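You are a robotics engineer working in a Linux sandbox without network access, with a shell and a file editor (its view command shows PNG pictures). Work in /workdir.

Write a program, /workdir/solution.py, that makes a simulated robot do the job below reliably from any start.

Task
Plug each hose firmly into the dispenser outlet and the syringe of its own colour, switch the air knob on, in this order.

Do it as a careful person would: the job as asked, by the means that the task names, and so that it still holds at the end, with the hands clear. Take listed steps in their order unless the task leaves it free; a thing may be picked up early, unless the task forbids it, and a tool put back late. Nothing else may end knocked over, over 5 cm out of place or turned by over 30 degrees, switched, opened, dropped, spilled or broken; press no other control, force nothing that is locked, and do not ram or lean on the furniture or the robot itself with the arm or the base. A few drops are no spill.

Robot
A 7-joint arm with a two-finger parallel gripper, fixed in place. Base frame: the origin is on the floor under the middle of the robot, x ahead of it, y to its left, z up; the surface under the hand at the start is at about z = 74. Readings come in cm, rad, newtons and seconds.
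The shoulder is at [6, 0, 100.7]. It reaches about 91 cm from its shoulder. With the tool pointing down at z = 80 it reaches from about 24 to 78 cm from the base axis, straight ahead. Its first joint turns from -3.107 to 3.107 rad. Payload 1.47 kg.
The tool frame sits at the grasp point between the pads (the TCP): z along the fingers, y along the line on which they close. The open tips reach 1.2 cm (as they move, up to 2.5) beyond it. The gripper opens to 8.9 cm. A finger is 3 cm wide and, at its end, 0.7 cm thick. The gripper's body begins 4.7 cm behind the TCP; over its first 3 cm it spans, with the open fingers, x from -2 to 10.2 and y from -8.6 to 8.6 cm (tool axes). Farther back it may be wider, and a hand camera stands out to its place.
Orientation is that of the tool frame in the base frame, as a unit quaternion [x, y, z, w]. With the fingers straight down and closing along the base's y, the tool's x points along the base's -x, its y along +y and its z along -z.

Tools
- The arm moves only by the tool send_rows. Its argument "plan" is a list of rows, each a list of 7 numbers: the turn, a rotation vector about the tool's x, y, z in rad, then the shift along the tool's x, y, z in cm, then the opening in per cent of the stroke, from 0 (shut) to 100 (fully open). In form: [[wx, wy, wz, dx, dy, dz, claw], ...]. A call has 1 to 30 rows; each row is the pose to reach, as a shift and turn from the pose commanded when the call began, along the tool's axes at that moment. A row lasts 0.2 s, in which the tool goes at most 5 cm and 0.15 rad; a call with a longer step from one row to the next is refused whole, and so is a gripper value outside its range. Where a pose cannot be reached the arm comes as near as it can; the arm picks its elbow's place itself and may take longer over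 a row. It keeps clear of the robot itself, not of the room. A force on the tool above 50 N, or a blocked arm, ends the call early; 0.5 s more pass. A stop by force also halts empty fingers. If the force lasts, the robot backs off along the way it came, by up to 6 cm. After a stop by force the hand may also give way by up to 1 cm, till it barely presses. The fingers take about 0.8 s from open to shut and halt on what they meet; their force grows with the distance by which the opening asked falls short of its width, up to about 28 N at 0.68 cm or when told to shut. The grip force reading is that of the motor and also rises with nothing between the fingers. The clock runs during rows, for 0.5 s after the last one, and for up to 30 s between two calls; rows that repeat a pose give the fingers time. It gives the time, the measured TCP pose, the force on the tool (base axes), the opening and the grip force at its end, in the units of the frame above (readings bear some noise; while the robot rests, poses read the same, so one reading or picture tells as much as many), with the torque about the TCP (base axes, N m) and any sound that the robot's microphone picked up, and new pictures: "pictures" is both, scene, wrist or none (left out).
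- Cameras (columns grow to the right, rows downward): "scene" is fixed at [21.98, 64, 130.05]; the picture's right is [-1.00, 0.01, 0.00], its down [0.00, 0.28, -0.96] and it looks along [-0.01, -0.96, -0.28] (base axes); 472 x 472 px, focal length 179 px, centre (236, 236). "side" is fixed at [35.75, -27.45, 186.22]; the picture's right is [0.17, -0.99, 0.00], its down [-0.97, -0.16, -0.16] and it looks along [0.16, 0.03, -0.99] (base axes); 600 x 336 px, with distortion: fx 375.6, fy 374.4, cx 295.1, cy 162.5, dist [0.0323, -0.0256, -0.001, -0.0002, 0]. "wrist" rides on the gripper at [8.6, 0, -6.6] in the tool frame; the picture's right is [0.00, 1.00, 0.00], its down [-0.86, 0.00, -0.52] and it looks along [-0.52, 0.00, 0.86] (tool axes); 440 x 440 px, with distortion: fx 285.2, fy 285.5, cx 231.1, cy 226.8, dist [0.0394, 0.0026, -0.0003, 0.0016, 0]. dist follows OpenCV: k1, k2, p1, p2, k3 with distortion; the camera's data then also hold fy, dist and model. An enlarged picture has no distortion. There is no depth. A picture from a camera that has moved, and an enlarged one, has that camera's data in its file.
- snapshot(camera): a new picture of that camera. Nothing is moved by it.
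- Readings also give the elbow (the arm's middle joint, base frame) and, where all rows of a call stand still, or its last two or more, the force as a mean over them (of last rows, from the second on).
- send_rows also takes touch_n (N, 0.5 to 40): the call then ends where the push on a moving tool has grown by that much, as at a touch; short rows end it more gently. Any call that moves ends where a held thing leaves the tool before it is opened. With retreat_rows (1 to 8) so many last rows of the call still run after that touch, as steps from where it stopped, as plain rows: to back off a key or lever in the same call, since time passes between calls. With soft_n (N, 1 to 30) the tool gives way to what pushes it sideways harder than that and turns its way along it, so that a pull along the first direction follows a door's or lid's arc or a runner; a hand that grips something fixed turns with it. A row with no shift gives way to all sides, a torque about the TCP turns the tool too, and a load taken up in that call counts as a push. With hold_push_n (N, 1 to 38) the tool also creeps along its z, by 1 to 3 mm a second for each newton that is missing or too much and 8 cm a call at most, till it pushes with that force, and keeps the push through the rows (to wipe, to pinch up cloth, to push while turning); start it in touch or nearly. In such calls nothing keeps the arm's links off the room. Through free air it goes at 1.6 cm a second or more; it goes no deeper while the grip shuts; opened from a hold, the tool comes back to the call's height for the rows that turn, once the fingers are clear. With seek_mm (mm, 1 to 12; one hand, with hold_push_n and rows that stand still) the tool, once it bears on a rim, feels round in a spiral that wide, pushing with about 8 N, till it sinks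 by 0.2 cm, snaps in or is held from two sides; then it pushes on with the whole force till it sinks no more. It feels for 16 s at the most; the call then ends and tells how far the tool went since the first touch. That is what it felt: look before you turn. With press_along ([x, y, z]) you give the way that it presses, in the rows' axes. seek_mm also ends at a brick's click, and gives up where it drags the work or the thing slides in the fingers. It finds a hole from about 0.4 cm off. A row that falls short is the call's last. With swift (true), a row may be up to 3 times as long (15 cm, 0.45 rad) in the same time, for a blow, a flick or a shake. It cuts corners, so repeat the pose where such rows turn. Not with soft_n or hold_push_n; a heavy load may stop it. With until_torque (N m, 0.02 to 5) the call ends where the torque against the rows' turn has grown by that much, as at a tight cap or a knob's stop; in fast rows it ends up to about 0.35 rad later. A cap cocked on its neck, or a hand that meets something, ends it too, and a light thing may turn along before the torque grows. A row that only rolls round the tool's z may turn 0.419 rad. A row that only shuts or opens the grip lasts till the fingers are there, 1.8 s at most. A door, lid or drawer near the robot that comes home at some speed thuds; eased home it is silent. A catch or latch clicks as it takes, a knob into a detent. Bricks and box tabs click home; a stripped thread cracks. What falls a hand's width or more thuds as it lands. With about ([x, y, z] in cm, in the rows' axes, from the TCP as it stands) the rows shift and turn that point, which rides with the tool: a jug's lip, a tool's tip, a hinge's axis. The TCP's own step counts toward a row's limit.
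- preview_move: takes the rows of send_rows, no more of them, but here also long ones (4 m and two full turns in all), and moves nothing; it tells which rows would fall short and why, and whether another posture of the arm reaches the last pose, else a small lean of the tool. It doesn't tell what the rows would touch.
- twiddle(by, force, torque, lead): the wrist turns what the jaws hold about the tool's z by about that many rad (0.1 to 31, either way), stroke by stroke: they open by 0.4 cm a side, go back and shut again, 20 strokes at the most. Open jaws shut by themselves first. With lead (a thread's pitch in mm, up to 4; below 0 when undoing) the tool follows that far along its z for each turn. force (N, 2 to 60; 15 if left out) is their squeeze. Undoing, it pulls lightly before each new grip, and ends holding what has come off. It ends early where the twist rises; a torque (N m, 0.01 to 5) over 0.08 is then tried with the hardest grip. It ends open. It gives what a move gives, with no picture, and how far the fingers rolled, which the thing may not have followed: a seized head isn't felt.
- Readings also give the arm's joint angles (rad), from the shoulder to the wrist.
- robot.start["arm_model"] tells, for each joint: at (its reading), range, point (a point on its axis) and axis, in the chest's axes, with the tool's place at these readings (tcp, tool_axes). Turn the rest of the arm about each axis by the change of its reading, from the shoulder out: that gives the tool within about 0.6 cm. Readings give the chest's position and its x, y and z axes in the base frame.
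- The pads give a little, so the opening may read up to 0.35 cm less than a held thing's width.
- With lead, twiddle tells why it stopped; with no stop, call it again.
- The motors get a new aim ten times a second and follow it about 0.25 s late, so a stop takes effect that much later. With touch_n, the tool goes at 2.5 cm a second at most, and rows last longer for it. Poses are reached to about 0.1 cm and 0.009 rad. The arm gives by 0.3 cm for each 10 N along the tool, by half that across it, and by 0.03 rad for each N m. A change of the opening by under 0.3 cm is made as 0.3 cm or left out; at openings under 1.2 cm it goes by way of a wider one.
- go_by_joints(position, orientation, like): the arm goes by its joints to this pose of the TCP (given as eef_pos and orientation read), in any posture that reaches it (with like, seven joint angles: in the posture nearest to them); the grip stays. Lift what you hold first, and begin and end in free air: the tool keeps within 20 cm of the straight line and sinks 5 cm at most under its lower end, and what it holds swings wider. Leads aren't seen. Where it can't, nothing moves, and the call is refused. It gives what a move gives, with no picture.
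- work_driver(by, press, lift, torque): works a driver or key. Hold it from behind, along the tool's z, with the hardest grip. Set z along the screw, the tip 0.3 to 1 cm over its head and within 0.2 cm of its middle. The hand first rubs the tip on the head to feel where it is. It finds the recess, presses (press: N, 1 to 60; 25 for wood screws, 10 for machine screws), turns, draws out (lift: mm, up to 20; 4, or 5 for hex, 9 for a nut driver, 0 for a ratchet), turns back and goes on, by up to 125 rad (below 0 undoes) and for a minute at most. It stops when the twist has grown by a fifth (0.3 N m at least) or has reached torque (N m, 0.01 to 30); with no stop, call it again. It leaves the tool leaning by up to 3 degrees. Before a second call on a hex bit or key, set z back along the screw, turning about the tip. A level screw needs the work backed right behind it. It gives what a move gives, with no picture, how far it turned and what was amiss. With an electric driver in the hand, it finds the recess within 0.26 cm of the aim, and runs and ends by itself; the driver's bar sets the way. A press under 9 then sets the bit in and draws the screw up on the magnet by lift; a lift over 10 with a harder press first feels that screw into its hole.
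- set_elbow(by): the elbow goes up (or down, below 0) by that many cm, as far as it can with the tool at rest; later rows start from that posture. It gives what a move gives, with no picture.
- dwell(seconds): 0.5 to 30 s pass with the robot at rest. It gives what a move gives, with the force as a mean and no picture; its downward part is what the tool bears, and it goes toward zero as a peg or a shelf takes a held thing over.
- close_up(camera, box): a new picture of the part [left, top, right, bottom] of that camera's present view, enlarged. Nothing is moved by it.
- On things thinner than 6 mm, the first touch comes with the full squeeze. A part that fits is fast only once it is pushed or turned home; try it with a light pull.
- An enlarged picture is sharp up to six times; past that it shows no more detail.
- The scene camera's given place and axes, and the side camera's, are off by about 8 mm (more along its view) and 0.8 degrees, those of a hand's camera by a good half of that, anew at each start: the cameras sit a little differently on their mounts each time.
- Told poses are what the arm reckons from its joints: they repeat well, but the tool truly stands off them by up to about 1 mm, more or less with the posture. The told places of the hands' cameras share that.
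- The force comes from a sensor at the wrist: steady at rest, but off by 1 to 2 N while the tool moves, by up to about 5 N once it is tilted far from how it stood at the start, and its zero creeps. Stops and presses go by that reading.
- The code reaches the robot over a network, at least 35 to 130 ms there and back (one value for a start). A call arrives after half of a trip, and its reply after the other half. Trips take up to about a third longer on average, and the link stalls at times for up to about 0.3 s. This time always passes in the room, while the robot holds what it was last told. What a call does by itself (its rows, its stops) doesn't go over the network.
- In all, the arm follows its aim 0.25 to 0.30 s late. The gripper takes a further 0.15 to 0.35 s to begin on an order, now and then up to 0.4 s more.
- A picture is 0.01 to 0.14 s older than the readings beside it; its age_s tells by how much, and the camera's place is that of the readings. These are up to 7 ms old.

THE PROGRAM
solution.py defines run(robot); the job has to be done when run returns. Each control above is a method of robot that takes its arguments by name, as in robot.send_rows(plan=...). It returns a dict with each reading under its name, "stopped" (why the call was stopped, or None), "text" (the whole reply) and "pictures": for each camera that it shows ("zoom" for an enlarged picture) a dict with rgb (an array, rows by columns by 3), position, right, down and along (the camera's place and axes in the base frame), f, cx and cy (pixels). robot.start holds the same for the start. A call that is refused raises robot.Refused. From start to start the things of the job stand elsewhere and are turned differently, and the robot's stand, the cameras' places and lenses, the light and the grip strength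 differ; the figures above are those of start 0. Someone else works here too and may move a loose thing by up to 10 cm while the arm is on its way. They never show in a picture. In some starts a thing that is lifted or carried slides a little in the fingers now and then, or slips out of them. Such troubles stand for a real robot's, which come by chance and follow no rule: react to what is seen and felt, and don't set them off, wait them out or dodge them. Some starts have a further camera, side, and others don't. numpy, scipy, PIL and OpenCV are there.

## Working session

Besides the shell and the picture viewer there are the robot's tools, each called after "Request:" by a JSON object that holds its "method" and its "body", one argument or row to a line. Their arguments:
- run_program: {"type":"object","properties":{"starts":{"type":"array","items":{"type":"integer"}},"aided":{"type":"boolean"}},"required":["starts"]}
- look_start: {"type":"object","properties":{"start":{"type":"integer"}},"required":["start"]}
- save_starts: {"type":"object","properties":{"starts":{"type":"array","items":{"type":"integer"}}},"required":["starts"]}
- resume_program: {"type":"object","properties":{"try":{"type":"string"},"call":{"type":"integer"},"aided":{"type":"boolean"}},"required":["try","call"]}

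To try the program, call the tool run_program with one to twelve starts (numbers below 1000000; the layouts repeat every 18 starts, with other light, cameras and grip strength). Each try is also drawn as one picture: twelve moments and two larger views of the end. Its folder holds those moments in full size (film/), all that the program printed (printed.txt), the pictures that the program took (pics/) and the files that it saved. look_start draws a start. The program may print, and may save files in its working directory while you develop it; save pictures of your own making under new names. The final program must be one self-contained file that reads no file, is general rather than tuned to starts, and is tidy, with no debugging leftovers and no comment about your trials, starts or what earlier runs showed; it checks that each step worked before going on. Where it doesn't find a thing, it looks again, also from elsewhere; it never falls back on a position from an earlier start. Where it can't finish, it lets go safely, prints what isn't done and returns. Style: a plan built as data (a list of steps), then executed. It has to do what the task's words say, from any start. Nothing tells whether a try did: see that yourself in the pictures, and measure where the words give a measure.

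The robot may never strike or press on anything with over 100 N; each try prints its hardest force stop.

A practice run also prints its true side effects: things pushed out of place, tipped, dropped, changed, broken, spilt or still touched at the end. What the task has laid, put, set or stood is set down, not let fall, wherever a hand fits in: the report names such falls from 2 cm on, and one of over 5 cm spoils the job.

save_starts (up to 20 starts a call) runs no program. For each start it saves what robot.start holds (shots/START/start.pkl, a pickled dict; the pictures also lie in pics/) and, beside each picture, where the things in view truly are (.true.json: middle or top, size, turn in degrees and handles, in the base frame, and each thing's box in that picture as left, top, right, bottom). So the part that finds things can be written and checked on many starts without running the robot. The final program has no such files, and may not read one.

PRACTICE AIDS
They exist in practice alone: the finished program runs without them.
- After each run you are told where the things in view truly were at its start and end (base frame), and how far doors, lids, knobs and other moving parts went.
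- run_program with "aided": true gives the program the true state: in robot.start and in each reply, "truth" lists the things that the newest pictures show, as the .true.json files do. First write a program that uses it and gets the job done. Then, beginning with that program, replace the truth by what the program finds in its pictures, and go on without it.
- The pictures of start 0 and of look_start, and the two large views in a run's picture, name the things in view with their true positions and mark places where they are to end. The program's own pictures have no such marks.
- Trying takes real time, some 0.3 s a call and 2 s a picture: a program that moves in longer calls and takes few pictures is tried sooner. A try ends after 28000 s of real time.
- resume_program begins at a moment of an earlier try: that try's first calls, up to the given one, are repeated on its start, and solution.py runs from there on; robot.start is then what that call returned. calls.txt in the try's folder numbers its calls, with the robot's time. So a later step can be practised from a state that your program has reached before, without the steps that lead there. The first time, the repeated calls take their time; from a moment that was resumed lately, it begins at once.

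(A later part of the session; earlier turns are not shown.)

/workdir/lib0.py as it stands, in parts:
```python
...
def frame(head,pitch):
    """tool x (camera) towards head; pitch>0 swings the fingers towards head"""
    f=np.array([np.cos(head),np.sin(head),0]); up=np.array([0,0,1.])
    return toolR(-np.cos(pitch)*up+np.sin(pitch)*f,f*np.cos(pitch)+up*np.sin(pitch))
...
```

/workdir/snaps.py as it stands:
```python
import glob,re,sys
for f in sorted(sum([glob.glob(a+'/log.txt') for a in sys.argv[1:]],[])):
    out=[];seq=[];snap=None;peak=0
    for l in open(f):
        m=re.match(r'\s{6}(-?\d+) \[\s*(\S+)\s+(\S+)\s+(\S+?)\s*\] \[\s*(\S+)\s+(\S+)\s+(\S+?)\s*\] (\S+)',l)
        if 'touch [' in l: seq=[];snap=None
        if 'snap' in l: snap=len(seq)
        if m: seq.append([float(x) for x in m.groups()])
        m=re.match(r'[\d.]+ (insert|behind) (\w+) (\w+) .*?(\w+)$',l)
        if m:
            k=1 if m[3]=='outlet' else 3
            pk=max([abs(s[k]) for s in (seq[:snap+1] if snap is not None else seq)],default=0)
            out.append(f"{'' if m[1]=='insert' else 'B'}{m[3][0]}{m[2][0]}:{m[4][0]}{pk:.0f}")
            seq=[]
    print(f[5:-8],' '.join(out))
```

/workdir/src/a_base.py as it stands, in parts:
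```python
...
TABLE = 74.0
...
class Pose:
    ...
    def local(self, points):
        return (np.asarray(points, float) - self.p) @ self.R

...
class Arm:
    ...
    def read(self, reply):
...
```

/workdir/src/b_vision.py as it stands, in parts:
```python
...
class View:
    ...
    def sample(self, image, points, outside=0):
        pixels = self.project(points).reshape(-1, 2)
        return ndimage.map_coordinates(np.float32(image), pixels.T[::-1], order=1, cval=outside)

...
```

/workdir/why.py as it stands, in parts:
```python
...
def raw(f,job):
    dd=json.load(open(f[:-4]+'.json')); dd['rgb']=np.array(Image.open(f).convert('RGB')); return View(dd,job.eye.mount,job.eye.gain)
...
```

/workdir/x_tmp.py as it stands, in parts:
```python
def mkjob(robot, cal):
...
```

Request:
{"method": "resume_program", "body": {
  "try": "048_start24",
  "call": 382
}}

```text
start 24: the program ran to its end; ended at 658 s after 13 calls; force stops 0; side effects: none; picture: runs/052_start24/film.png
truly, at the start (base frame, cm): yellow hose middle [57.6, 11.4, 74.4]; yellow hose plug middle [38.5, 26.0, 74.8], turned 49.0 degrees; yellow hose plug middle [76.8, -3.1, 74.7], turned -128.0 degrees; green hose middle [50.5, 19.5, 74.4]; green hose plug middle [32.9, 35.7, 74.7], turned 47.0 degrees; green hose plug middle [68.5, 4.0, 74.7], turned -125.0 degrees; red hose middle [62.7, 21.6, 74.3]; red hose plug middle [43.9, 36.7, 74.7], turned 54.0 degrees; red hose plug middle [83.2, 8.3, 74.7], turned -126.0 degrees; air knob middle [53.5, 44.9, 84.2], turned to 0.0 degrees (shut 0.0, open 90.0)
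truly, at the end (base frame, cm): yellow hose middle [56.8, 2.3, 70.1]; yellow hose plug middle [48.3, 3.0, 51.8], turned -9.0 degrees; yellow hose plug middle [77.0, -2.2, 74.7], turned -113.0 degrees; green hose middle [56.5, 25.3, 82.4]; green hose plug middle [55.1, 34.8, 78.5], turned -43.0 degrees; green hose plug middle [65.0, 26.9, 89.7], turned 85.0 degrees; red hose middle [55.6, 29.1, 82.5]; red hose plug middle [47.0, 43.1, 78.5], turned -44.0 degrees; red hose plug middle [69.6, 22.3, 89.7], turned 100.0 degrees; air knob middle [53.5, 44.9, 84.2], turned to 0.0 degrees (shut 0.0, open 90.0)
truly, parts that move: air knob turns from 0 (shut) to 90 (open) degrees: 0 at the start, 0 to 0 on the way, 0 at the end
at [-20.58 -36.94  98.93] [ 0.21  0.07 -0.09  2.15 -1.37  0.41  1.7 ] 8.88 hover [-21.3  -48.43  86.82] [-0.02  0.51 -0.06  1.84 -1.9   0.25  2.14]
[0.47 0.52 0.1 ] [-0.13, 0.06, -0.1]
[-20.72 -38.3   97.46] [0.71 0.   0.  ] [-0.06  0.16 -0.12] [ 0.2   0.12 -0.12  2.13 -1.45  0.36  1.77] None
[-20.75 -39.75  95.96] [0.85 0.14 0.1 ] [-0.05  0.15 -0.13] [ 0.18  0.17 -0.13  2.1  -1.5   0.35  1.81] None
[-20.84 -41.21  94.41] [0.78 0.07 0.1 ] [-0.05  0.15 -0.11] [ 0.09  0.22 -0.06  2.07 -1.58  0.33  1.87] None
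[-20.98 -42.62  92.92] [0.85 0.   0.2 ] [-0.03  0.17 -0.14] [ 0.07  0.28 -0.08  2.03 -1.67  0.29  1.95] None
[-21.05 -44.08  91.36] [0.64 0.07 0.1 ] [-0.04  0.15 -0.1 ] [ 0.06  0.34 -0.09  1.98 -1.71  0.29  1.98] None
[-21.12 -45.57  89.85] [0.57 0.14 0.  ] [-0.07  0.14 -0.1 ] [ 0.04  0.39 -0.09  1.94 -1.79  0.26  2.06] None
[-20.86 -45.78  89.65] [-0.28  2.26  0.5 ] [-0.3   0.04 -0.11] [ 0.04  0.41 -0.09  1.92 -1.85  0.28  2.12] stopped in row 3: the force on the tool changed by as much as was asked; the commanded pose now lies on the row's line, as far along as the tool got
links [[-65.38   1.82 100.71]
 [-65.38   1.82 100.71]
 [-56.8   -6.02 127.6 ]
 [-53.56  -9.6  125.53]
 [-33.44 -32.11 107.6 ]
 [-33.44 -32.11 107.6 ]
 [-25.37 -34.68  98.65]] -3.2718026429855307
```

```bash
cd /workdir; python snaps.py 'runs/04[2-58]_*' | cut -c1-190; cat > t68.py <<'E'
exec(open('why.py').read())
for d,n,f in (('runs/048_start24',6,'237'),('runs/048_start127',1,'057'),('runs/048_start139',13,'418'),('runs/045_start97',7,'289')):
    job=mkjob(n,d+'/cal.pkl'); v=raw(f'{d}/pics/{f}_zoom.png',job); b=job.bench
    v0=b.frame.local(v.camera.p)[1]; us=np.arange(-40,-28,0.1)
    pts=b.frame([[u,v0+y,TABLE] for u in us for y in np.arange(-5,5,.5)])
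    s=v.sample(v.image[...,2]/v.image[...,1],pts).reshape(len(us),-1).mean(1)
    print(d,us[np.abs(np.diff(s)).argmax()], b.frame.local(job.arm.chain.shoulder))
E
python t68.py
```

```text
042_start123 og:h23 oy:h22 or:h19 sg:h24 sr:h21 sy:s28 Bsy:h25
042_start141 og:h24 oy:h24 or:h26 sg:h17 sr:s27 Bsr:h26 sy:h17
042_start58 og:r13 og:h20 oy:h23 or:h26 sg:s27 Bsg:h26 sr:s26 Bsr:h29 sy:h24
042_start59 og:h22 oy:s15 Boy:h19 or:h20 sg:h21 sr:h27 sy:s25 Bsy:h27
042_start62 og:s15 Bog:h19 oy:h30 or:h23 sg:h24 sr:h21 sy:s26 Bsy:h26
042_start63 og:h27 oy:h26 or:h20 sg:h19 sr:s26 Bsr:h24 sy:h21
042_start64 og:h23 oy:s30 Boy:h30 or:h27 sg:h20 sr:h20 sy:s26 Bsy:h27
042_start65 og:h20 oy:h26 or:h26 sg:h24 sr:h21 sy:h17
042_start66 og:h23 oy:s27 Boy:h18 or:s27 Bor:h23 sg:s26 Bsg:h31 sr:h17 sy:s25 Bsy:h26
042_start68 og:h25 oy:h23 or:h15 sg:h27 sr:h21 sy:h16
042_start73 og:h23 oy:h15 sg:r13 sg:r14 sg:h21 sy:h21 Bog:s40 Bog:s41 Bog:s41 Bog:s39 Bog:s39 Bog:s44 Bog:s40 Bog:s42 Bog:s40 Bog:s40
042_start85 og:h27 oy:h22 or:s29 Bor:h29 sg:h17
043_start103 og:h20 oy:h20 or:h20 sg:h21 sr:h21 sy:s26 Bsy:h19
043_start66 og:h23 oy:h26 or:s26 Bor:h26 sg:s25 Bsg:h26 sr:h16 sy:s25 Bsy:h26
043_start73 og:h23 oy:h15 or:s15 Bor:h21 sg:h23 sr:h27 sy:h21
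043_start76 og:h20 oy:h22 or:h19 sg:s27 Bsg:h23 sr:s25 Bsr:h27 sy:s26 Bsy:h27
043_start77 og:h22 oy:h19 or:h15 sg:s25 Bsg:h23 sr:h27 sy:h21
043_start79 og:s29 Bog:h27 oy:s14 Boy:h26 or:h15 sg:s25 Bsg:h27 sy:h21 sr:s24 Bsr:h27
043_start83 og:h19 oy:h15 or:h27 sg:h16 sr:h24 sy:h21
043_start84 og:h23 oy:h20 or:h19 sg:s26 Bsg:h26 sr:h20 sy:h17
043_start85 og:h26 oy:h20 or:h27 sg:h16 sr:h17 sy:h20
043_start91 og:s28 Bog:h35 oy:h23 or:h20 sg:h17 sr:h25 sy:h25
043_start92 og:h26 oy:h25 or:h23 sg:s28 Bsg:h27 sr:s26 Bsr:h26 sy:h21
043_start93 og:s27 Bog:h27 oy:h23 or:s13 Bor:h25 sg:h17 sr:h21 sy:h17
044_start79 sr:h19 sy:h21
045_start102 
045_start109 og:s28 Bog:h35 oy:h23 or:h15 sg:h24 sr:h25 sy:h24
045_start110 og:h25 oy:h20 or:h23 sg:h23 sr:r15 sr:s32 Bsr:h28 sy:h17
045_start121 og:h19 oy:h27 or:h27 sg:h24 sr:h24 sy:h25
045_start159 og:h15 oy:s15 Boy:h32 or:h23 sg:h21 sr:h26 sy:s26 Bsy:h26
045_start71 og:s15 Bog:h21 oy:h25 or:h19 sg:s28 Bsg:h38 sr:h17 sy:h21
045_start79 og:s29 Bog:h25 oy:h26 or:r13 or:h19 sg:s27 Bsg:h26 sr:h17 sy:h22
045_start80 og:h20 oy:h27 or:h23 sg:s26 Bsg:h37 sr:h17 sy:h17
045_start82 og:s16 Bog:h20 oy:s28 Boy:h26 or:h16 sg:s27 Bsg:h26 sr:h25 sy:h20
045_start86 og:h22 oy:h23 or:h20 sg:h17 sr:h21 sy:s25 Bsy:h23
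045_start92 og:h26 oy:h26 or:h20 sg:s26 Bsg:h26 sr:s26 Bsr:h27 sy:h21
045_start97 og:h20 oy:s29 Boy:h26 or:s28 Bor:h33 sg:h17 sr:h27 sy:h25
048_start102 og:h20 oy:h22 or:h19 sg:h20 sr:h25 sy:h24
048_start120 og:h27 oy:s27 Boy:h32 or:r12 or:r13 or:r0 or:s29 Bor:s40 sg:h22 sr:s25 Bsr:h23 sy:s24 Bsy:h20
048_start127 og:s28 Bog:h32 oy:h16 sg:h20 sy:s27 Bsy:h26
048_start139 og:s27 Bog:h32 oy:h20 or:s32 Bor:h26 sg:h17 sr:h24
048_start177 og:h27 oy:h26 or:s32 Bor:h35 sg:s26 Bsg:h27 sr:h26 sy:h17
048_start24 og:h16 or:h26 sg:s28 Bsg:h22 sr:r14 sr:h17 sy:h21
048_start61 og:s26 Bog:h34 oy:s16 Boy:h25 or:h27 sg:h24 sr:h21 sy:h17
048_start70 og:s27 Bog:h34 oy:h19 or:h27 sg:h25 sr:h17 sy:s25 Bsy:h19
048_start72 og:h15 oy:h20 or:h20 sg:h25 sr:h21 sy:h17
048_start74 og:h19 oy:s15 Boy:h20 or:s16 Bor:h19 sg:r13 sg:r13 sg:r14 sg:r13 sg:h21 sr:r14 sr:r14 sr:h21 sy:s25 Bsy:h26
048_start89 og:h16 oy:h24 or:h26 sg:r14 sg:h21 sr:s25 Bsr:h26 sy:s25 Bsy:h27
048_start97 og:h19 oy:h29 or:h27 sg:h17 sr:h27 sy:s24 Bsy:h18
runs/048_start24 -31.49999999999988 [-65.4   1.8 100.7]
runs/048_start127 -31.399999999999878 [-60.5 -13.  100.7]
runs/048_start139 -31.799999999999883 [-60.8  -3.  100.7]
runs/045_start97 -31.099999999999874 [-64.6   5.2 100.7]
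```

```bash
cd /workdir && wc -l src/*.py && cat src/a_base.py
```

```text
  322 src/a_base.py
  367 src/b_vision.py
  330 src/c_bench.py
  882 src/d_job.py
 1901 total
"""Plug three hoses between an enamel dispenser and its syringes, then switch the air on.

Lengths are in cm, angles in rad and forces in N. Everything is found with the wrist camera.
"""
import itertools
from contextlib import suppress
from dataclasses import dataclass, replace
from functools import cached_property, lru_cache

import cv2
import numpy as np
from scipy import ndimage
from scipy.optimize import least_squares
from scipy.spatial.transform import Rotation
import pickle, time  # DEV
np.set_printoptions(precision=2, suppress=True, linewidth=200)  # DEV
def note(*a):  # DEV
    with open('log.txt', 'a') as f: print(*a, file=f)  # DEV

DEG = np.pi / 180
UP = np.array([0.0, 0.0, 1.0])
TABLE = 74.0
COLOURS = ('red', 'yellow', 'green')

# A plug is a hexagonal body with a pin in front and a ferrule behind. Its x points to the pin.
BODY = 2.6
CORNER = 0.866
FLAT = 0.75
PIN = 0.95
TIP = BODY / 2 + PIN
HOSE = 0.45


class Failed(Exception):
    """A step cannot be finished."""


class Mishap(Failed):
    """A move went wrong in a way that another attempt may put right."""


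class Short(Mishap):
    """The arm cannot follow a move to its end."""


# ---------------------------------------------------------------------------- geometry

def unit(vector):
    return np.asarray(vector, float) / np.linalg.norm(vector)


def wrap(angle):
    return (angle + np.pi) % (2 * np.pi) - np.pi


def spin(vector):
    return Rotation.from_rotvec(vector).as_matrix()


def spin_of(matrix):
    return Rotation.from_matrix(matrix).as_rotvec()


def towards(heading):
    return np.array([np.cos(heading), np.sin(heading), 0.0])


def heading_of(vector):
    return np.arctan2(vector[1], vector[0])


def attitude(heading, pitch):
    """Hand axes with the camera on the side of heading and the fingers swung that way by pitch."""
    ahead = towards(heading)
    x = np.cos(pitch) * ahead + np.sin(pitch) * UP
    z = np.sin(pitch) * ahead - np.cos(pitch) * UP
    return np.column_stack([x, np.cross(z, x), z])


def aligning(source, target):
    """The least rotation that takes one unit vector to another."""
    axis = np.cross(source, target)
    return spin(axis / (np.linalg.norm(axis) + 1e-12) * np.arccos(np.clip(source @ target, -1, 1)))


@dataclass(frozen=True, eq=False)
class Pose:
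    p: np.ndarray
    R: np.ndarray

    def __call__(self, points):
        return np.asarray(points, float) @ self.R.T + self.p

    def __mul__(self, other):
        return Pose(self(other.p), self.R @ other.R)

    def __sub__(self, shift):
        return Pose(self.p - shift, self.R)

    def __add__(self, shift):
        return Pose(self.p + shift, self.R)

    def local(self, points):
        return (np.asarray(points, float) - self.p) @ self.R

    def inverse(self):
        return Pose(-self.p @ self.R, self.R.T)

    def varied(self, change):
        """Shifted and turned along its own axes."""
        return self * Pose(change[:3], spin(change[3:]))


def prism(back, front, radius):
    angles = np.arange(6) * np.pi / 3
    return np.array([[x, radius * np.cos(a), radius * np.sin(a)] for x in (back, front) for a in angles])


def corners(low, high):
    return np.array(list(itertools.product(*zip(low, high))), float)


def box_surface(low, high, spacing=1.0):
    axes = [np.linspace(a, b, int(np.ceil((b - a) / spacing)) + 1) for a, b in zip(low, high)]
    grid = np.array(list(itertools.product(*axes)))
    return grid[(np.isclose(grid, low) | np.isclose(grid, high)).any(1)]


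PLUG_BODY = prism(-BODY / 2, BODY / 2, CORNER)
PLUG_PIN = prism(BODY / 2, TIP, 0.33)
PLUG_FERRULE = prism(-BODY / 2 - 0.9, -BODY / 2, 0.58)
PLUG_TAIL = prism(-BODY / 2 - 2.0, -BODY / 2 - 0.7, 0.58)
PLUG_NECK = prism(-BODY / 2 - 4.0, -BODY / 2, 1.2)     # where the plug holds its hose off the table


# ---------------------------------------------------------------------------- the arm

STROKE = 8.9
PAD = 1.5


def reach_of_fingers(width):
    """How far the finger tips stand beyond the TCP at this opening."""
    return np.sqrt(5.5 ** 2 - (width / 2 - 0.89) ** 2) - 3.0


@lru_cache(maxsize=None)
def hand_points(width):
    """Points on the outside of the hand, in the tool frame."""
    tip, inner = reach_of_fingers(width), width / 2
    finger = [((-1.5, inner, tip - 1.6), (1.5, inner + 0.75, tip)),
              ((-1.6, inner, tip - 3.8), (1.6, inner + 1.6, tip - 1.6)),
              ((-1.8, inner, tip - 4.8), (1.8, inner + 2.8, tip - 3.8)),
              ((-2.0, inner, -6.0), (2.0, inner + 4.1, tip - 4.8)),
              ((-1.8, 4.5, tip - 9.6), (1.8, min(inner + 5.3, 8.8), tip - 6.0))]
    body = [((-2.2, -5.3, -7.7), (2.2, 5.3, -4.7)), ((-3.8, -5.3, -15), (3.8, 5.3, -7.7)),
            ((6.5, -2.3, -10), (11.6, 2.3, -5.3)), ((3.8, -1.2, -16), (10, 1.2, -10)),
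            ((-6.6, -3, -14), (-3.8, 3, -9)), ((-4.2, -4.2, -29), (4.2, 4.2, -15))]
    one = np.vstack([box_surface(*box) for box in finger])
    return np.vstack([one, one * [1, -1, 1]] + [box_surface(*box, 1.6) for box in body])


class Chain:
    """Kinematics and springiness of the arm."""

    JOINT_GIVE = np.array([1.2, 1.1, 1.1, 1.1, 1.1, 1.9, 1.9]) * 1e-3
    TOOL_GIVE = np.array([1.6, 1.6, 2.8]) * 1e-4
    TOOL_TWIST = 0.026
    CENTRING = np.array([0, 0, 0.2, 0, 0.06, 0, 0.01])
    POST = np.array([-10.5, 17.0])      # the robot's own camera post

    def __init__(self, start):
        model = start['arm_model']
        chest = Pose(np.array(start['chest position']), np.array(start['chest axes']).T)
        self.rest = np.array(model['at'])
        self.limits = np.array(model['range']) + [0.04, -0.04]
        self.points = chest(model['point'])
        self.axes = np.array([unit(axis) for axis in model['axis']]) @ chest.R.T
        self.tool = Pose(chest(model['tcp']), spin(spin_of(chest.R @ np.array(model['tool_axes']).T)))
        self.shoulder = self.points[0]

    def forward(self, joints):
        """The tool's pose, and the point and axis of each joint."""
        link, points, axes = Pose(np.zeros(3), np.eye(3)), [], []
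        for turn, point, axis in zip(spin(self.axes * (joints - self.rest)[:, None]), self.points, self.axes):
            points.append(link(point))
            axes.append(link.R @ axis)
            link = link * Pose(point - turn @ point, turn)
        return link * self.tool, np.array(points), np.array(axes)

    def jacobian(self, joints, length):
        tool, points, axes = self.forward(joints)
        return tool, np.vstack([np.cross(axes, tool.p - points).T / length, axes.T])

    def off_post(self, joints):
        """The room between the arm and the post."""
        if joints[0] < 1.2:
            return np.inf
        tool, points, _ = self.forward(joints)
        links = np.linspace(points[[1, 3, 5]], [points[3], points[5], tool.p], 8).reshape(-1, 3)
        return np.linalg.norm(links[:, :2] - self.POST, axis=1).min() - 10.5

    def solve(self, pose, seed, centring=5):
        """Joint angles near seed that reach pose, or None."""
        joints = np.array(seed, float)
        for step in range(centring + 25):
            tool, jacobian = self.jacobian(joints, 30)
            error = np.r_[(pose.p - tool.p) / 30, spin_of(pose.R @ tool.R.T)]
            if step >= centring and np.linalg.norm(error) < 2e-3:
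                return joints
            inverse = jacobian.T @ np.linalg.inv(jacobian @ jacobian.T + 1e-3 * np.eye(6))
            change = inverse @ error
            if step < centring:
                urge = self.CENTRING * joints
                urge[0] += 0.1 * max(0.0, 6 - self.off_post(joints))
                change -= (np.eye(7) - inverse @ jacobian) @ urge
            joints = np.clip(joints + change * min(1, 0.3 / (np.abs(change).max() + 1e-9)), *self.limits.T)
        return None

    def bearing(self, point):
        return heading_of(point - self.shoulder)

    def heading(self, pose):
        """Where the camera's side of the hand points, unwrapped the way the wrist has to turn."""
        bearing = self.bearing(pose.p)
        return bearing + wrap(heading_of(pose.R[:, 1]) + np.pi / 2 - bearing)

    def posture(self, pose):
        """The elbow-up joint angles that reach pose, or None."""
        bearing = self.bearing(pose.p)
        roll = np.clip(bearing - self.heading(pose), -2.9, 2.9)
        return self.solve(pose, [bearing, 0, 0, 1.7, 0, 1.4, roll], centring=30)

    def line(self, start, end, pace, turn):
        """Poses on the straight way from start to end, at most pace and turn apart."""
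        first, last = self.heading(start), self.heading(end)
        upright = spin(-first * UP) @ start.R
        tilt = spin_of(spin(-last * UP) @ end.R @ upright.T)
        shift, swivel = end.p - start.p, (last - first) * UP
        steps = max(np.linalg.norm(shift) / pace, np.linalg.norm(np.abs(tilt) + np.abs(swivel)) / turn)
        return [Pose(start.p + share * shift, spin(first * UP + share * swivel) @ spin(share * tilt) @ upright)
                for share in np.linspace(0, 1, int(steps) + 2)[1:]]

    def compliance(self, joints):
        """Shift (m) and turn of the tool for each N and N m on it, in base axes."""
        tool, jacobian = self.jacobian(joints, 100)
        give = (jacobian * self.JOINT_GIVE) @ jacobian.T
        give[:3, :3] += tool.R @ np.diag(self.TOOL_GIVE) @ tool.R.T
        give[3:, 3:] += self.TOOL_TWIST * np.eye(3)
        return give


class Arm:
    """Moves the robot and keeps its latest readings."""

    def __init__(self, robot):
        self.robot = robot
        self.chain = Chain(robot.start)
        self.opening = 100.0
        self.sounds = ''
        self.read(robot.start)

    def read(self, reply):
        self.pose = Pose(np.array(reply['eef_pos']), Rotation.from_quat(reply['orientation']).as_matrix())
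        self.joints = np.array(reply['joint angles'])
        self.width = reply['gripper_width']
        self.force = np.array(reply.get('mean force', reply['wrist_force']))
        self.stopped = reply.get('stopped')
        self.sounds += ' '.join(line for line in reply['text'].splitlines() if line.startswith('heard'))
        self.clock = reply['clock']; self.reply = reply  # DEV
        if self.stopped or 'heard' in reply['text']: note('   !', self.clock, self.stopped, [l for l in reply['text'].splitlines() if l.startswith('heard')])  # DEV

    def send(self, poses, **options):
        rows = [[*spin_of(self.pose.R.T @ pose.R), *self.pose.local(pose.p), self.opening] for pose in poses]
        try:
            self.read(self.robot.send_rows(plan=np.array(rows).tolist(), pictures='none', **options))
        except self.robot.Refused as refusal:
            raise Mishap(f'a move was refused: {refusal}') from refusal

    def slide(self, *route, pace=3.0, turn=0.11, **options):
        """Go along straight lines through the poses of route; a stop on the way ends the move."""
        poses = [self.pose]
        for pose in route:
            poses += self.chain.line(poses[-1], pose, pace, turn)
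        poses = poses[1:] + poses[-1:]
        for first in range(0, len(poses), 30):
            self.send(poses[first:first + 30], **options)
            if self.stopped:
                return

    def move(self, *route, **options):
        """Like slide, but the hand has to arrive."""
        self.slide(*route, **options)
        if self.stopped:
            raise Mishap(f'the move was stopped: {self.stopped}')
        if np.linalg.norm(self.pose.p - route[-1].p) > 1.2:
            raise Short('the arm fell short')

    def swing(self, pose, joints):
        """Go to pose by the joints. False, with nothing moved, where the robot finds no way."""
        try:
            self.read(self.robot.go_by_joints(position=pose.p.tolist(), like=joints.tolist(),
                                              orientation=Rotation.from_matrix(pose.R).as_quat().tolist()))
        except self.robot.Refused:
            note('   refused', repr(__import__('sys').exc_info()[1]), pose.p, joints, self.joints)  # DEV
            return False
        if self.stopped:
            raise Mishap(f'the move was stopped: {self.stopped}')
        return True

    def nudge(self, shift=(0, 0, 0), turn=(0, 0, 0)):
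        """Change the commanded pose a little, then stand still to feel the force."""
        steps = int(max(np.linalg.norm(shift) / 0.6, np.linalg.norm(turn) / 0.05)) + 1
        poses = [Pose(self.pose.p + np.multiply(shift, s), spin(np.multiply(turn, s)) @ self.pose.R)
                 for s in np.linspace(0, 1, steps + 1)[1:]]
        self.send(poses + poses[-1:] * 2)

    def open_to(self, width):
        opening = 100 * width / STROKE
        if opening != self.opening:
            self.opening = opening
            self.send([self.pose])
```

```bash
cd /workdir && sed -n 1,420p src/d_job.py
```

```text
# ---------------------------------------------------------------------------- the job

class Job:
    """The steps of the work. Each raises Failed unless it has seen or felt that it worked."""

    # The bearings at which the arm can look over the table. Every second one is tried first.
    FAN = np.arange(90, -61, -15) * DEG
    # Hand heading, hand pitch and distance of the views that measure the holes.
    OUTLET_VIEWS = [(140, -10, 30), (-140, -10, 30), (-170, -35, 23), (110, -5, 24), (-110, -5, 24),
                    (-165, -15, 26), (165, -15, 26)]
    SYRINGE_VIEWS = [(-170, -25, 20), (-90, 30, 24), (0, 31, 22), (0, 5, 30), (130, 0, 24),
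                     (0, 55, 22), (-45, 55, 24), (-130, -15, 22), (30, 50, 24), (-170, -38, 28)]
    PLUG_VIEWS = {'outlet': [(0, 31, 24), (30, 38, 24), (-30, 38, 24)],
                  'syringe': [(-170, -38, 20), (-150, -38, 20), (-178, -30, 24)]}
    CANOPY_VIEWS = [(-80, 55, 36), (0, 5, 36), (40, 45, 38), (-30, 40, 42), (30, 31, 42)]
    # Camera places over the bench (x, y from the end's usual area, height) and hand pitches for finding plugs.
    SEARCH_VIEWS = [(-15, 0, 42, 31), (-6, -9, 38, 31), (-9, 14, 42, 31),
                    (-22, 0, 36, 50), (-15, 0, 55, 31), (2, -5, 40, 15)]
    # Aims across a socket, tried in turn while the pin lands on the rim.
    AIMS = [(0, 0), (0, 0), (0, 0.25), (0, -0.25), (0.25, 0), (-0.25, 0), (0, 0.45), (0, -0.45)]
    # The pushes on a plug as it is held and from behind.
    PUSHES = (5, 10, 14, 18, 22, 25, 28, 31, 33)
    PUSHES_BEHIND = (8, 15, 22, 27, 31, 35, 38, 41)
    # How far a pin that is in its hole advances at least, from one push to another.
    ENTRY = {(0, 14): 0.08, (0, 18): 0.17, (14, 25): 0.05}
    # Doubt in the pose of a held plug, along and about its axes.
    STEADY = np.array([0.3, 0.05, 0.002, 0.002, 0.002, 0.002])
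    SLID = np.array([0.4, 0.05, 0.25, 0.1, 0.01, 0.01])
    SWUNG = np.array([0.4, 0.05, 0.25, 0.1, 0.1, 0.01])
    SEATED = np.array([0.4, 0.08, 0.08, 0.3, 0.04, 0.04])
    # How far back from the TCP the hand keeps off hanging hoses when it picks a plug up.
    FRONT_OF_HAND = 10.1
    # The widest gap under a plug that counts as home, and under one that has snapped in and will go no farther.
    FLUSH = 0.22
    LATCHED = 0.4
    # The opening at which the fingers are free of a plug.
    RELEASE = 3.2

    def __init__(self, robot):
        self.arm = Arm(robot)
        self.eye = Eye(self.arm)
        self.bench = self.pilot = None
        self.overviews = []     # the wide views in which the station was found
        self.held = None        # the pose of the plug in the fingers, in the tool frame
        self.match = 0.0        # how well that pose fitted the picture when the plug was taken
        self.taken_at = None    # where the hand took it
        self.tried = []         # the grips that the hand has set out for

    # -- finding the station

    def overview(self, bearing):
        """A wide picture of the table in that direction, or from as near to it as the arm gets."""
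        arm = self.arm
        bearing = np.clip(bearing, self.FAN.min(), self.FAN.max())
        spot = arm.chain.shoulder * [1, 1, 0] + 52 * towards(bearing) + TABLE * UP
        pose = self.eye.aimed(spot, 55, attitude(bearing, 40 * DEG))
        posture = arm.chain.posture(pose)
        if posture is None or not arm.swing(pose, posture):
            with suppress(Short):
                arm.move(pose)
        return self.eye.look()

    def find_station(self):
        """Look round for the dispenser's knob, then beside it for the syringes."""
        arm = self.arm
        arm.slide(arm.pose + max(0.0, TABLE + 44 - arm.pose.p[2]) * UP)
        offsets = np.abs(self.FAN - arm.chain.bearing(arm.pose.p))
        for bearing in self.FAN[np.lexsort([offsets, np.arange(len(self.FAN)) % 2])]:
            view = self.overview(bearing)
            self.eye.balance(view)
            knobs = find_knobs(view)
            if knobs and self.find_syringes(view, arm.chain.bearing(view.on_level(knobs[0][0], TABLE + 11))):
                return
        raise Failed('the dispenser and the syringes were not found')

    def find_syringes(self, view, bearing):
        """Add views round the knob's bearing until they place it and the three syringes."""
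        views = [view]
        for turn in (-12, -30, 6, 24, -45):
            views.append(self.overview(bearing + turn * DEG))
            if len(views) == 2:
                self.eye.balance(views[-1])
            knobs = triangulate([(view, knob) for view in views for knob, _ in find_knobs(view)])
            holes = {colour: [hole for hole in self.holes_in(views, colour) if knobs and hole[2] > knobs[0][2] - 2]
                     for colour in COLOURS}
            syringes = row_of_three(holes)
            note('station', turn, knobs[:1], syringes)  # DEV
            if syringes:
                self.bench = Bench(knobs[0], syringes, self.arm.chain.shoulder)
                self.pilot, self.overviews = Pilot(self.arm, self.bench), views
                return True
        return False

    @staticmethod
    def holes_in(views, colour):
        return triangulate([(view, pixel) for view in views for pixel in find_holes(view, colour)[:6]])

    def view_from(self, points, heading, pitch, distance, margin=3.0):
        """A picture of points from that side, or None where the arm cannot get there."""
        axes = self.bench.attitude(heading * DEG, pitch * DEG)
        pose = self.eye.aimed(np.reshape(points, (-1, 3)).mean(0), distance, axes, above=0.15)
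        if not (self.pilot.admits(pose, self.arm.width, 2.0) and self.pilot.reaches(pose, self.arm.width)):
            note('   no view', heading, pitch, distance)  # DEV
            return None
        self.pilot.go(pose)
        return self.eye.look(points, margin)

    def views_of(self, points, places, most=6):
        return list(itertools.islice(filter(None, (self.view_from(points, *place) for place in places)), most))

    def measure_holes(self):
        """Find the outlets, then fit the six holes and the camera's mount to views from all sides."""
        bench = self.bench
        panel = bench.frame([[bench.front, y, TABLE + 4.5] for y in (-10, 6)])
        views = self.views_of(panel, self.OUTLET_VIEWS)
        outlets = row_of_three({colour: [hole for hole in self.holes_in(views, colour)
                                         if hole[2] < bench.knob[2] and np.linalg.norm(hole - bench.knob) < 20]
                                for colour in COLOURS})
        if outlets is None:
            raise Failed('the outlets were not found')
        bench.sockets += [Socket('outlet', colour, hole) for colour, hole in outlets.items()]
        views += self.views_of([socket.hole for socket in bench.of('syringe')], self.SYRINGE_VIEWS) + self.overviews
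        found = {(view, colour): find_holes(view, colour) for view in views for colour in COLOURS}
        holes = np.array([socket.hole for socket in bench.sockets])
        for tolerance in (2.0, 0.2):
            sightings = []
            for view, (index, socket) in itertools.product(views, enumerate(bench.sockets)):
                facing = unit(holes[index] - view.camera.p) @ bench.way_in(socket)
                near = [pixel for pixel in found[view, socket.colour]
                        if np.linalg.norm(pixel - view.project(holes[index])) < tolerance * view.scale(holes[index])]
                sightings += [(view, index, pixel) for pixel in near[:1] if facing > 0.3]
            counts = np.bincount([index for _, index, _ in sightings], minlength=len(holes))
            if counts.min() < 2:
                raise Failed('not every hole could be measured')
            self.eye.mount, holes = adjust(sightings, holes)
            note('adjust', counts, self.eye.mount[:3], self.eye.mount[3:] / DEG)  # DEV
        for socket, hole in zip(bench.sockets, holes):
            socket.hole = hole
        bench.settle()
        self.measure_knob()
        note('holes', bench.heading / DEG, bench.knob, '\n', bench.frame.local(holes).T)  # DEV
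        pickle.dump((self.eye.mount, self.eye.gain, bench.knob, [(s.kind, s.colour, s.hole) for s in bench.sockets]), open('cal.pkl', 'wb'))  # DEV

    def measure_knob(self):
        """Place the knob's top exactly, from two sides."""
        sightings = []
        for place in ((0, 18, 22), (0, 44, 22), (50, 20, 24), (-50, 20, 24)):
            view = self.view_from(self.bench.knob, *place, margin=5.0)
            sightings += [(view, knob) for knob, _ in find_knobs(view)[:1]] if view else []
            found = triangulate(sightings)
            if found:
                self.bench.knob = found[0]
                self.bench.settle()
                return
        raise Failed('the knob could not be measured')

    # -- finding and freeing plugs

    def look_down(self, x, y, height, pitch=31):
        """A picture of the table from that place over the bench, or None where the arm cannot get there."""
        for back in (0, 5, 10):
            axes = self.bench.attitude(0, (pitch + back) * DEG)
            pose = Pose(self.bench.frame([x - back, y, TABLE + height]) - axes @ self.eye.seat.p, axes)
            if self.pilot.admits(pose, STROKE, 2.0):
                self.pilot.go(pose)
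                self.arm.open_to(STROKE)
                return self.bench.hide(self.eye.look())
        return None

    def locate(self, socket):
        """The loose plug that belongs into socket (None where none lies in sight), and a view of the table there."""
        bench, partner = self.bench, self.bench.partner(socket)
        own, other = [bench.frame.local([each.hole for each in bench.of(kind)])[:, 1].mean()
                      for kind in (socket.kind, partner.kind)]
        side, sights = np.sign(own - other), []
        for view in filter(None, (self.look_down(x, own + (8 - y) * side, *rest) for x, y, *rest in self.SEARCH_VIEWS)):
            plugs = find_plugs(view, socket.colour)
            plug = max(plugs, key=lambda plug: side * bench.frame.local(plug.p)[1], default=None)
            on_own_side = plug and side * (bench.frame.local(plug.p)[1] - (own + other) / 2) > 0
            if plug and (partner.plugged or len(plugs) > 1 or on_own_side):
                return plug, view
            sights.append((plug, view))
        if not sights:
            raise Failed('the arm cannot look at the table')
        return max(sights, key=lambda sight: (sight[0] is not None, sight[1].mask(socket.colour).sum()))

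    def survey(self, socket):
        """Find where the hoses of the other syringes hang."""
        bench = self.bench
        colours = [other.colour for other in bench.of('syringe') if other.plugged and other.colour != socket.colour]
        area = np.array([other.hole for other in bench.sockets]) * [1, 1, 0] + bench.frame.R @ [-9, 0, TABLE + 9]
        views = self.views_of(area, [(*place, 30.0) for place in self.CANOPY_VIEWS], 3) if colours else []
        self.pilot.canopy = Canopy(bench, views, colours)
        if colours: cv2.imwrite(f'canopy_{int(self.arm.clock):04d}.png', cv2.resize(np.uint8(np.clip(self.pilot.canopy.top[::-1, ::-1] - TABLE, 0, 25) * 10), None, fx=4, fy=4, interpolation=0))  # DEV

    def approach(self, grip, margin=0.25, depth=30.0):
        """The pose from which the hand can come down to grip, or None.

        It keeps that margin to the dispenser and the rack and, back to that depth, off the hanging hoses.
        """
        bench, pilot, pose, width = self.bench, self.pilot, grip.pose(), grip.opening
        if (bench.gap(pose(hand_points(width)), bench.boxes()) < margin or pilot.snags([pose], width, depth)
                or not pilot.admits(pose, width, 0.25)):
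            return None
        for hover in (self.hover(pose), pose + bench.frame.R @ [-4, 0, 10], pose + bench.frame.R @ [-8, 0, 9]):
            route = [pose, pose + 3 * UP, hover]
            if (not pilot.snags(route, width, depth) and pilot.passable(route, width, 0.25)
                    and pilot.reaches(hover, width)):
                return hover
        return None

    def is_free(self, grip, tangle):
        """Whether grip takes nothing else with it, and has not come to nothing twice already."""
        return sum(grip.resembles(other) for other in self.tried) < 2 and tangle.spares(grip)

    def ready(self, socket, plug, pitch, margin=0.25):
        """Whether the hand has room to take a plug that lies so, and to lift it towards socket."""
        aloft = socket.hole * [1, 1, 0] + self.pilot.HIGH * UP - 10 * self.bench.frame.R[:, 0]
        return (not self.pilot.canopy.covers(np.linspace(plug.p + 4 * UP, aloft, 40))
                and self.approach(plug_grip(plug, STYLES[socket.kind], pitch), margin, self.FRONT_OF_HAND) is not None)

    def pitch_for(self, socket, plug, view):
        """The best pitch at which to take plug to socket as it lies, or None."""
        style, tangle = STYLES[socket.kind], Tangle(view, socket.colour, plug)
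        if tilt_of(plug) < -4 * DEG:
            return None
        return next((pitch for pitch in style.pick_pitches
                     if self.is_free(plug_grip(plug, style, pitch), tangle) and self.ready(socket, plug, pitch)), None)

    @staticmethod
    def hover(pose):
        return pose + 11 * unit(0.3 * UP - pose.R[:, 2])

    def in_front(self, plug):
        """Whether the plug lies where its hose cannot run behind the syringes."""
        local, columns = self.bench.frame.local(plug.p), np.array(self.bench.columns)
        return local[0] < self.bench.front - 3.5 or local[1] > columns[:, 1, 1].max() + 6

    def unthread(self, rank):
        """Bring the plug for a syringe out in front of the rack."""
        self.free(self.bench.ranked('syringe')[rank], to_take=False)

    def free(self, socket, to_take=True):
        """Shift the plug for socket until it lies in front and ready to be taken.

        Gives its pose, the pitch at which to take it and a close view of it.
        """
        crossed = 0
        for attempt in range(16):
            self.survey(socket)
            plug, view = self.locate(socket)
            if plug: note(self.arm.clock, 'free', socket, self.bench.frame.local(plug.p), round(wrap(heading_of(plug.R[:, 0]) - self.bench.heading) / DEG), self.in_front(plug), to_take and [(self.is_free(plug_grip(plug, STYLES[socket.kind], p), Tangle(view, socket.colour, plug)), bool(self.ready(socket, plug, p))) for p in STYLES[socket.kind].pick_pitches])  # DEV
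            try:
                if plug is None:
                    moved = self.draw_out(socket, view)
                elif not self.in_front(plug):
                    moved = self.shift(socket, plug, view) or self.shift_other_end(socket, plug)
                elif not to_take:
                    return None
                elif socket.kind == 'syringe' and crossed < 3 and self.uncross(socket, view):
                    moved, crossed = True, crossed + 1
                else:
                    close = self.bench.hide(self.eye.look(plug.p, margin=4.0))
                    plug = fit_resting([close], socket.colour, plug)
                    pitch = self.pitch_for(socket, plug, view)
                    if pitch is not None:
                        return plug, pitch, close
                    remedies = [self.shift, self.make_way]
                    if Tangle(view, socket.colour, plug).covers(plug) or attempt % 3 == 2:
                        remedies.reverse()
                    moved = any(remedy(socket, plug, view) for remedy in remedies) or self.shift_other_end(socket, plug)
                if not moved:
                    raise Failed(f'the {socket.colour} hose cannot be reached')
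            except Mishap:
                note('   mishap', repr(__import__('sys').exc_info()[1]))  # DEV
                self.let_go()
        raise Failed(f'the {socket.colour} plug could not be laid free')

    def neighbours(self, socket, view):
        """The other empty sockets of that kind, each with a plug of its colour that lies in view."""
        return [(other, plug) for other in self.bench.of(socket.kind) if other is not socket and not other.plugged
                for plug in find_plugs(view, other.colour)]

    def make_way(self, socket, plug, view):
        """Shift a plug nearby whose hose lies against the one for socket."""
        around = plug([[x, y, -0.4] for x in np.arange(-2.5, 2.6, 0.2) for y in np.arange(-2.2, 2.3, 0.2)])
        return any(self.shift(other, near, view) for other, near in self.neighbours(socket, view)
                   if np.linalg.norm(near.p - plug.p) < 12
                   and view.sample(view.mask(other.colour), around).mean() > 0.03)

    def uncross(self, socket, view):
        """Bring a plug to the front whose hose lies over the one for socket, and would be wound round it."""
        bench = self.bench
        hose = bench.frame.local(view.on_level(np.argwhere(view.mask(socket.colour))[:, ::-1], TABLE + HOSE / 2))
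        for other, plug in self.neighbours(socket, view):
            local = bench.frame.local(plug.p)
            gaps = np.linalg.norm(hose - local, axis=1)
            if gaps.min() > 14 or hose[gaps.argmin(), 0] > local[0] + 1:
                continue
            if (self.ends_on_top(view, plug, other.colour, socket.colour)
                    and self.shift(other, plug, view, behind=hose[gaps < gaps.min() + 10, 0].min() - 5)):
                return True
        return False

    def ends_on_top(self, view, plug, colour, other):
        """Whether the hose of plug lies over the other one where the two cross nearest to plug."""
        meetings, seen = find_meetings(view, colour, other), []
        for point in sorted(meetings, key=lambda point: np.linalg.norm(point - plug.p)):
            if any(np.linalg.norm(point - middle) < 4 for middle in seen):
                continue
            seen.append(point)
            close = self.bench.hide(self.eye.look(point, margin=9.0))
            over, under = [[np.linalg.norm(crossing - plug.p) for crossing in find_crossings(close, *pair)]
                           for pair in ((other, colour), (colour, other))]
            note('   crossings', colour, other, self.bench.frame.local(plug.p), self.bench.frame.local(point), np.array(over), np.array(under))  # DEV
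            if over or under:
                return min(over, default=np.inf) < min(under, default=np.inf)
        return False

    def grips_on_hose(self, socket, view, end):
        partner = self.bench.partner(socket)
        return hose_grips([(point, heading) for point, heading in find_hose(view, socket.colour)
                           if not (partner.plugged and np.linalg.norm(point - partner.hole) < 13)], end)

    def shift(self, socket, plug, view, behind=np.inf):
        """Draw plug onto open table, about as far out as behind. False where there is no way to."""
        tangle = Tangle(view, socket.colour, plug)

        def goals(grip):
            if np.linalg.norm(grip.spot - plug.p) < 7:
                return self.resting_places(socket, plug, grip, tangle, behind)
            return self.pulls(plug.p, grip) if np.isinf(behind) else []

        return self.drag(spare_grips(plug) + self.grips_on_hose(socket, view, plug.p), goals, tangle)

    def shift_other_end(self, socket, plug):
        """Pull plug along by the far end of its hose."""
        partner = self.bench.partner(socket)
        end, view = (None, None) if partner.plugged else self.locate(partner)
        if end is None:
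            return False
        grips = spare_grips(end) + self.grips_on_hose(socket, view, end.p)
        grips.sort(key=lambda grip: np.linalg.norm(grip.spot - plug.p) // 6)
        return self.drag(grips, lambda grip: self.pulls(plug.p, grip), Tangle(view, socket.colour, end))

    def draw_out(self, socket, view):
        """Pull at a hose whose plug is hidden or does not lie on the table."""
        unseen = lying(socket.hole, 0.0)
        note('   draw out', socket)  # DEV
        return self.drag(self.grips_on_hose(socket, view, unseen.p), lambda grip: self.pulls(unseen.p, grip),
                         Tangle(view, socket.colour, unseen))

    def drag(self, grips, goals, tangle):
        """Take the first of grips that serves, and lay what it holds at one of its goals."""
        arm = self.arm
        for grip in grips:
            hover = self.approach(grip) if self.is_free(grip, tangle) else None
            if hover is None:
                continue
            start = grip.pose()  # DEV
            for route in filter(None, (self.drag_route(grip, goal) for goal in itertools.islice(goals(grip), 8))):
                note('   shift', self.bench.frame.local(grip.spot), round(wrap(grip.heading - self.bench.heading) / DEG), round(grip.pitch / DEG), grip.thickness, grip.height, self.bench.frame.local(route[-1].p) - self.bench.frame.local(start.p), len(route))  # DEV
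                self.tried.append(grip)
                arm.open_to(grip.opening)
                self.pilot.go(hover)
                self.take(grip)
                arm.move(*route[1:-1], pace=1.0, touch_n=9)
                arm.slide(route[-1] + 0.1 * UP, pace=0.5, touch_n=3)
                self.let_go()
                return True
        return False

    def drag_route(self, grip, goal):
        """A free way for the hand from grip to goal, or None."""
        bench, start = self.bench, grip.pose()
        depth = bench.frame.local(grip.spot)[0] - bench.front
        out = start + 0.7 * UP - max(0.0, depth + 6) * bench.frame.R[:, 0]
        detours = [[start + bench.frame.R @ [-depth - far, side, 4]] for far in (14, 18, 22) for side in (0, 6)]
        if self.pilot.admits(goal, self.RELEASE, 0.5):
            for detour in [[]] + detours * bool(self.pilot.canopy.top.any()):
                route = [start, start + 0.7 * UP, out, out + 2 * UP, *detour, goal + 3 * UP, goal]
                if not self.pilot.snags(route, grip.opening) and self.pilot.passable(route[:-1], grip.opening, 0.5):
                    return route
        return None

    def pulls(self, end, grip):
        """Where the hand may stop when it pulls the distant end of a hose along."""
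        bench = self.bench
        away = bench.frame.R.T @ unit(grip.spot - end)
        for depth, pull in itertools.product((16, 13), (11, 6, 0) if self.pilot.canopy.top.any() else (4, 0)):
            shift = np.array([min(bench.front - depth - bench.frame.local(grip.spot)[0], 0), pull * away[1], 0])
            if np.linalg.norm(shift) > 3:
                yield grip.pose() + bench.frame.R @ shift

    def resting_places(self, socket, plug, grip, tangle, behind):
        """Where the hand may end when it shifts a plug with that grip, the best place first."""
        bench, style, partner = self.bench, STYLES[socket.kind], self.bench.partner(socket)
        spot, by_hose, places = bench.frame.local(grip.spot), grip.thickness == HOSE, []
        turn = 0.0 if by_hose else np.clip(wrap(bench.heading + style.rest_heading - heading_of(plug.R[:, 0])), -1, 1)
        patch = np.array([[x, y, -0.5] for x in np.arange(-3, 3.1, 0.25) for y in np.arange(-3.2, 3.3, 0.25)])
        lane = bench.frame.local(socket.hole)[1] - 6 if socket.kind == 'syringe' and partner.plugged else np.inf
        leash = max(42, np.linalg.norm(plug.p - partner.hole)) if partner.plugged else np.inf
        sideways = np.arange(min(0, lane - spot[1]) - 7.5, 8, 1.5)
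        for x, y in itertools.product(bench.front - np.arange(7, 23, 1.5), sideways):
            shift = bench.frame.R @ [x - spot[0], y, 0]
            motion = Pose(grip.spot + shift, spin(turn * UP)) * Pose(-grip.spot, np.eye(3))
            laid = motion * plug
            local = bench.frame.local(laid.p)
            taut = np.linalg.norm(laid.p - partner.hole) > leash
            if np.linalg.norm(shift) > 2.5 and not taut and local[0] < min(bench.front - 6.5, behind + 3.5):
                crowding = 300 * tangle.share(tangle.others, laid(patch)) + 5 * tangle.fouling(plug, laid)
                pushing = max(0.0, -shift @ plug.R[:, 0]) / 4 + (max(0.0, shift @ plug.R[:, 0]) if by_hose else 0.0)
                misplaced = 8 * max(0.0, local[0] - behind) + max(0.0, local[1] - lane)
                places.append((crowding + 0.3 * np.linalg.norm(shift) + pushing + misplaced, motion))
        motions = [motion for _, motion in sorted(places, key=lambda pair: pair[0])[:100]]
        if socket.kind == 'syringe' and not partner.plugged:
            ends = (motion * grip.pose() for motion in motions)
            yield from (end for end in ends if self.pilot.admits(end, grip.opening, 1.2))
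```

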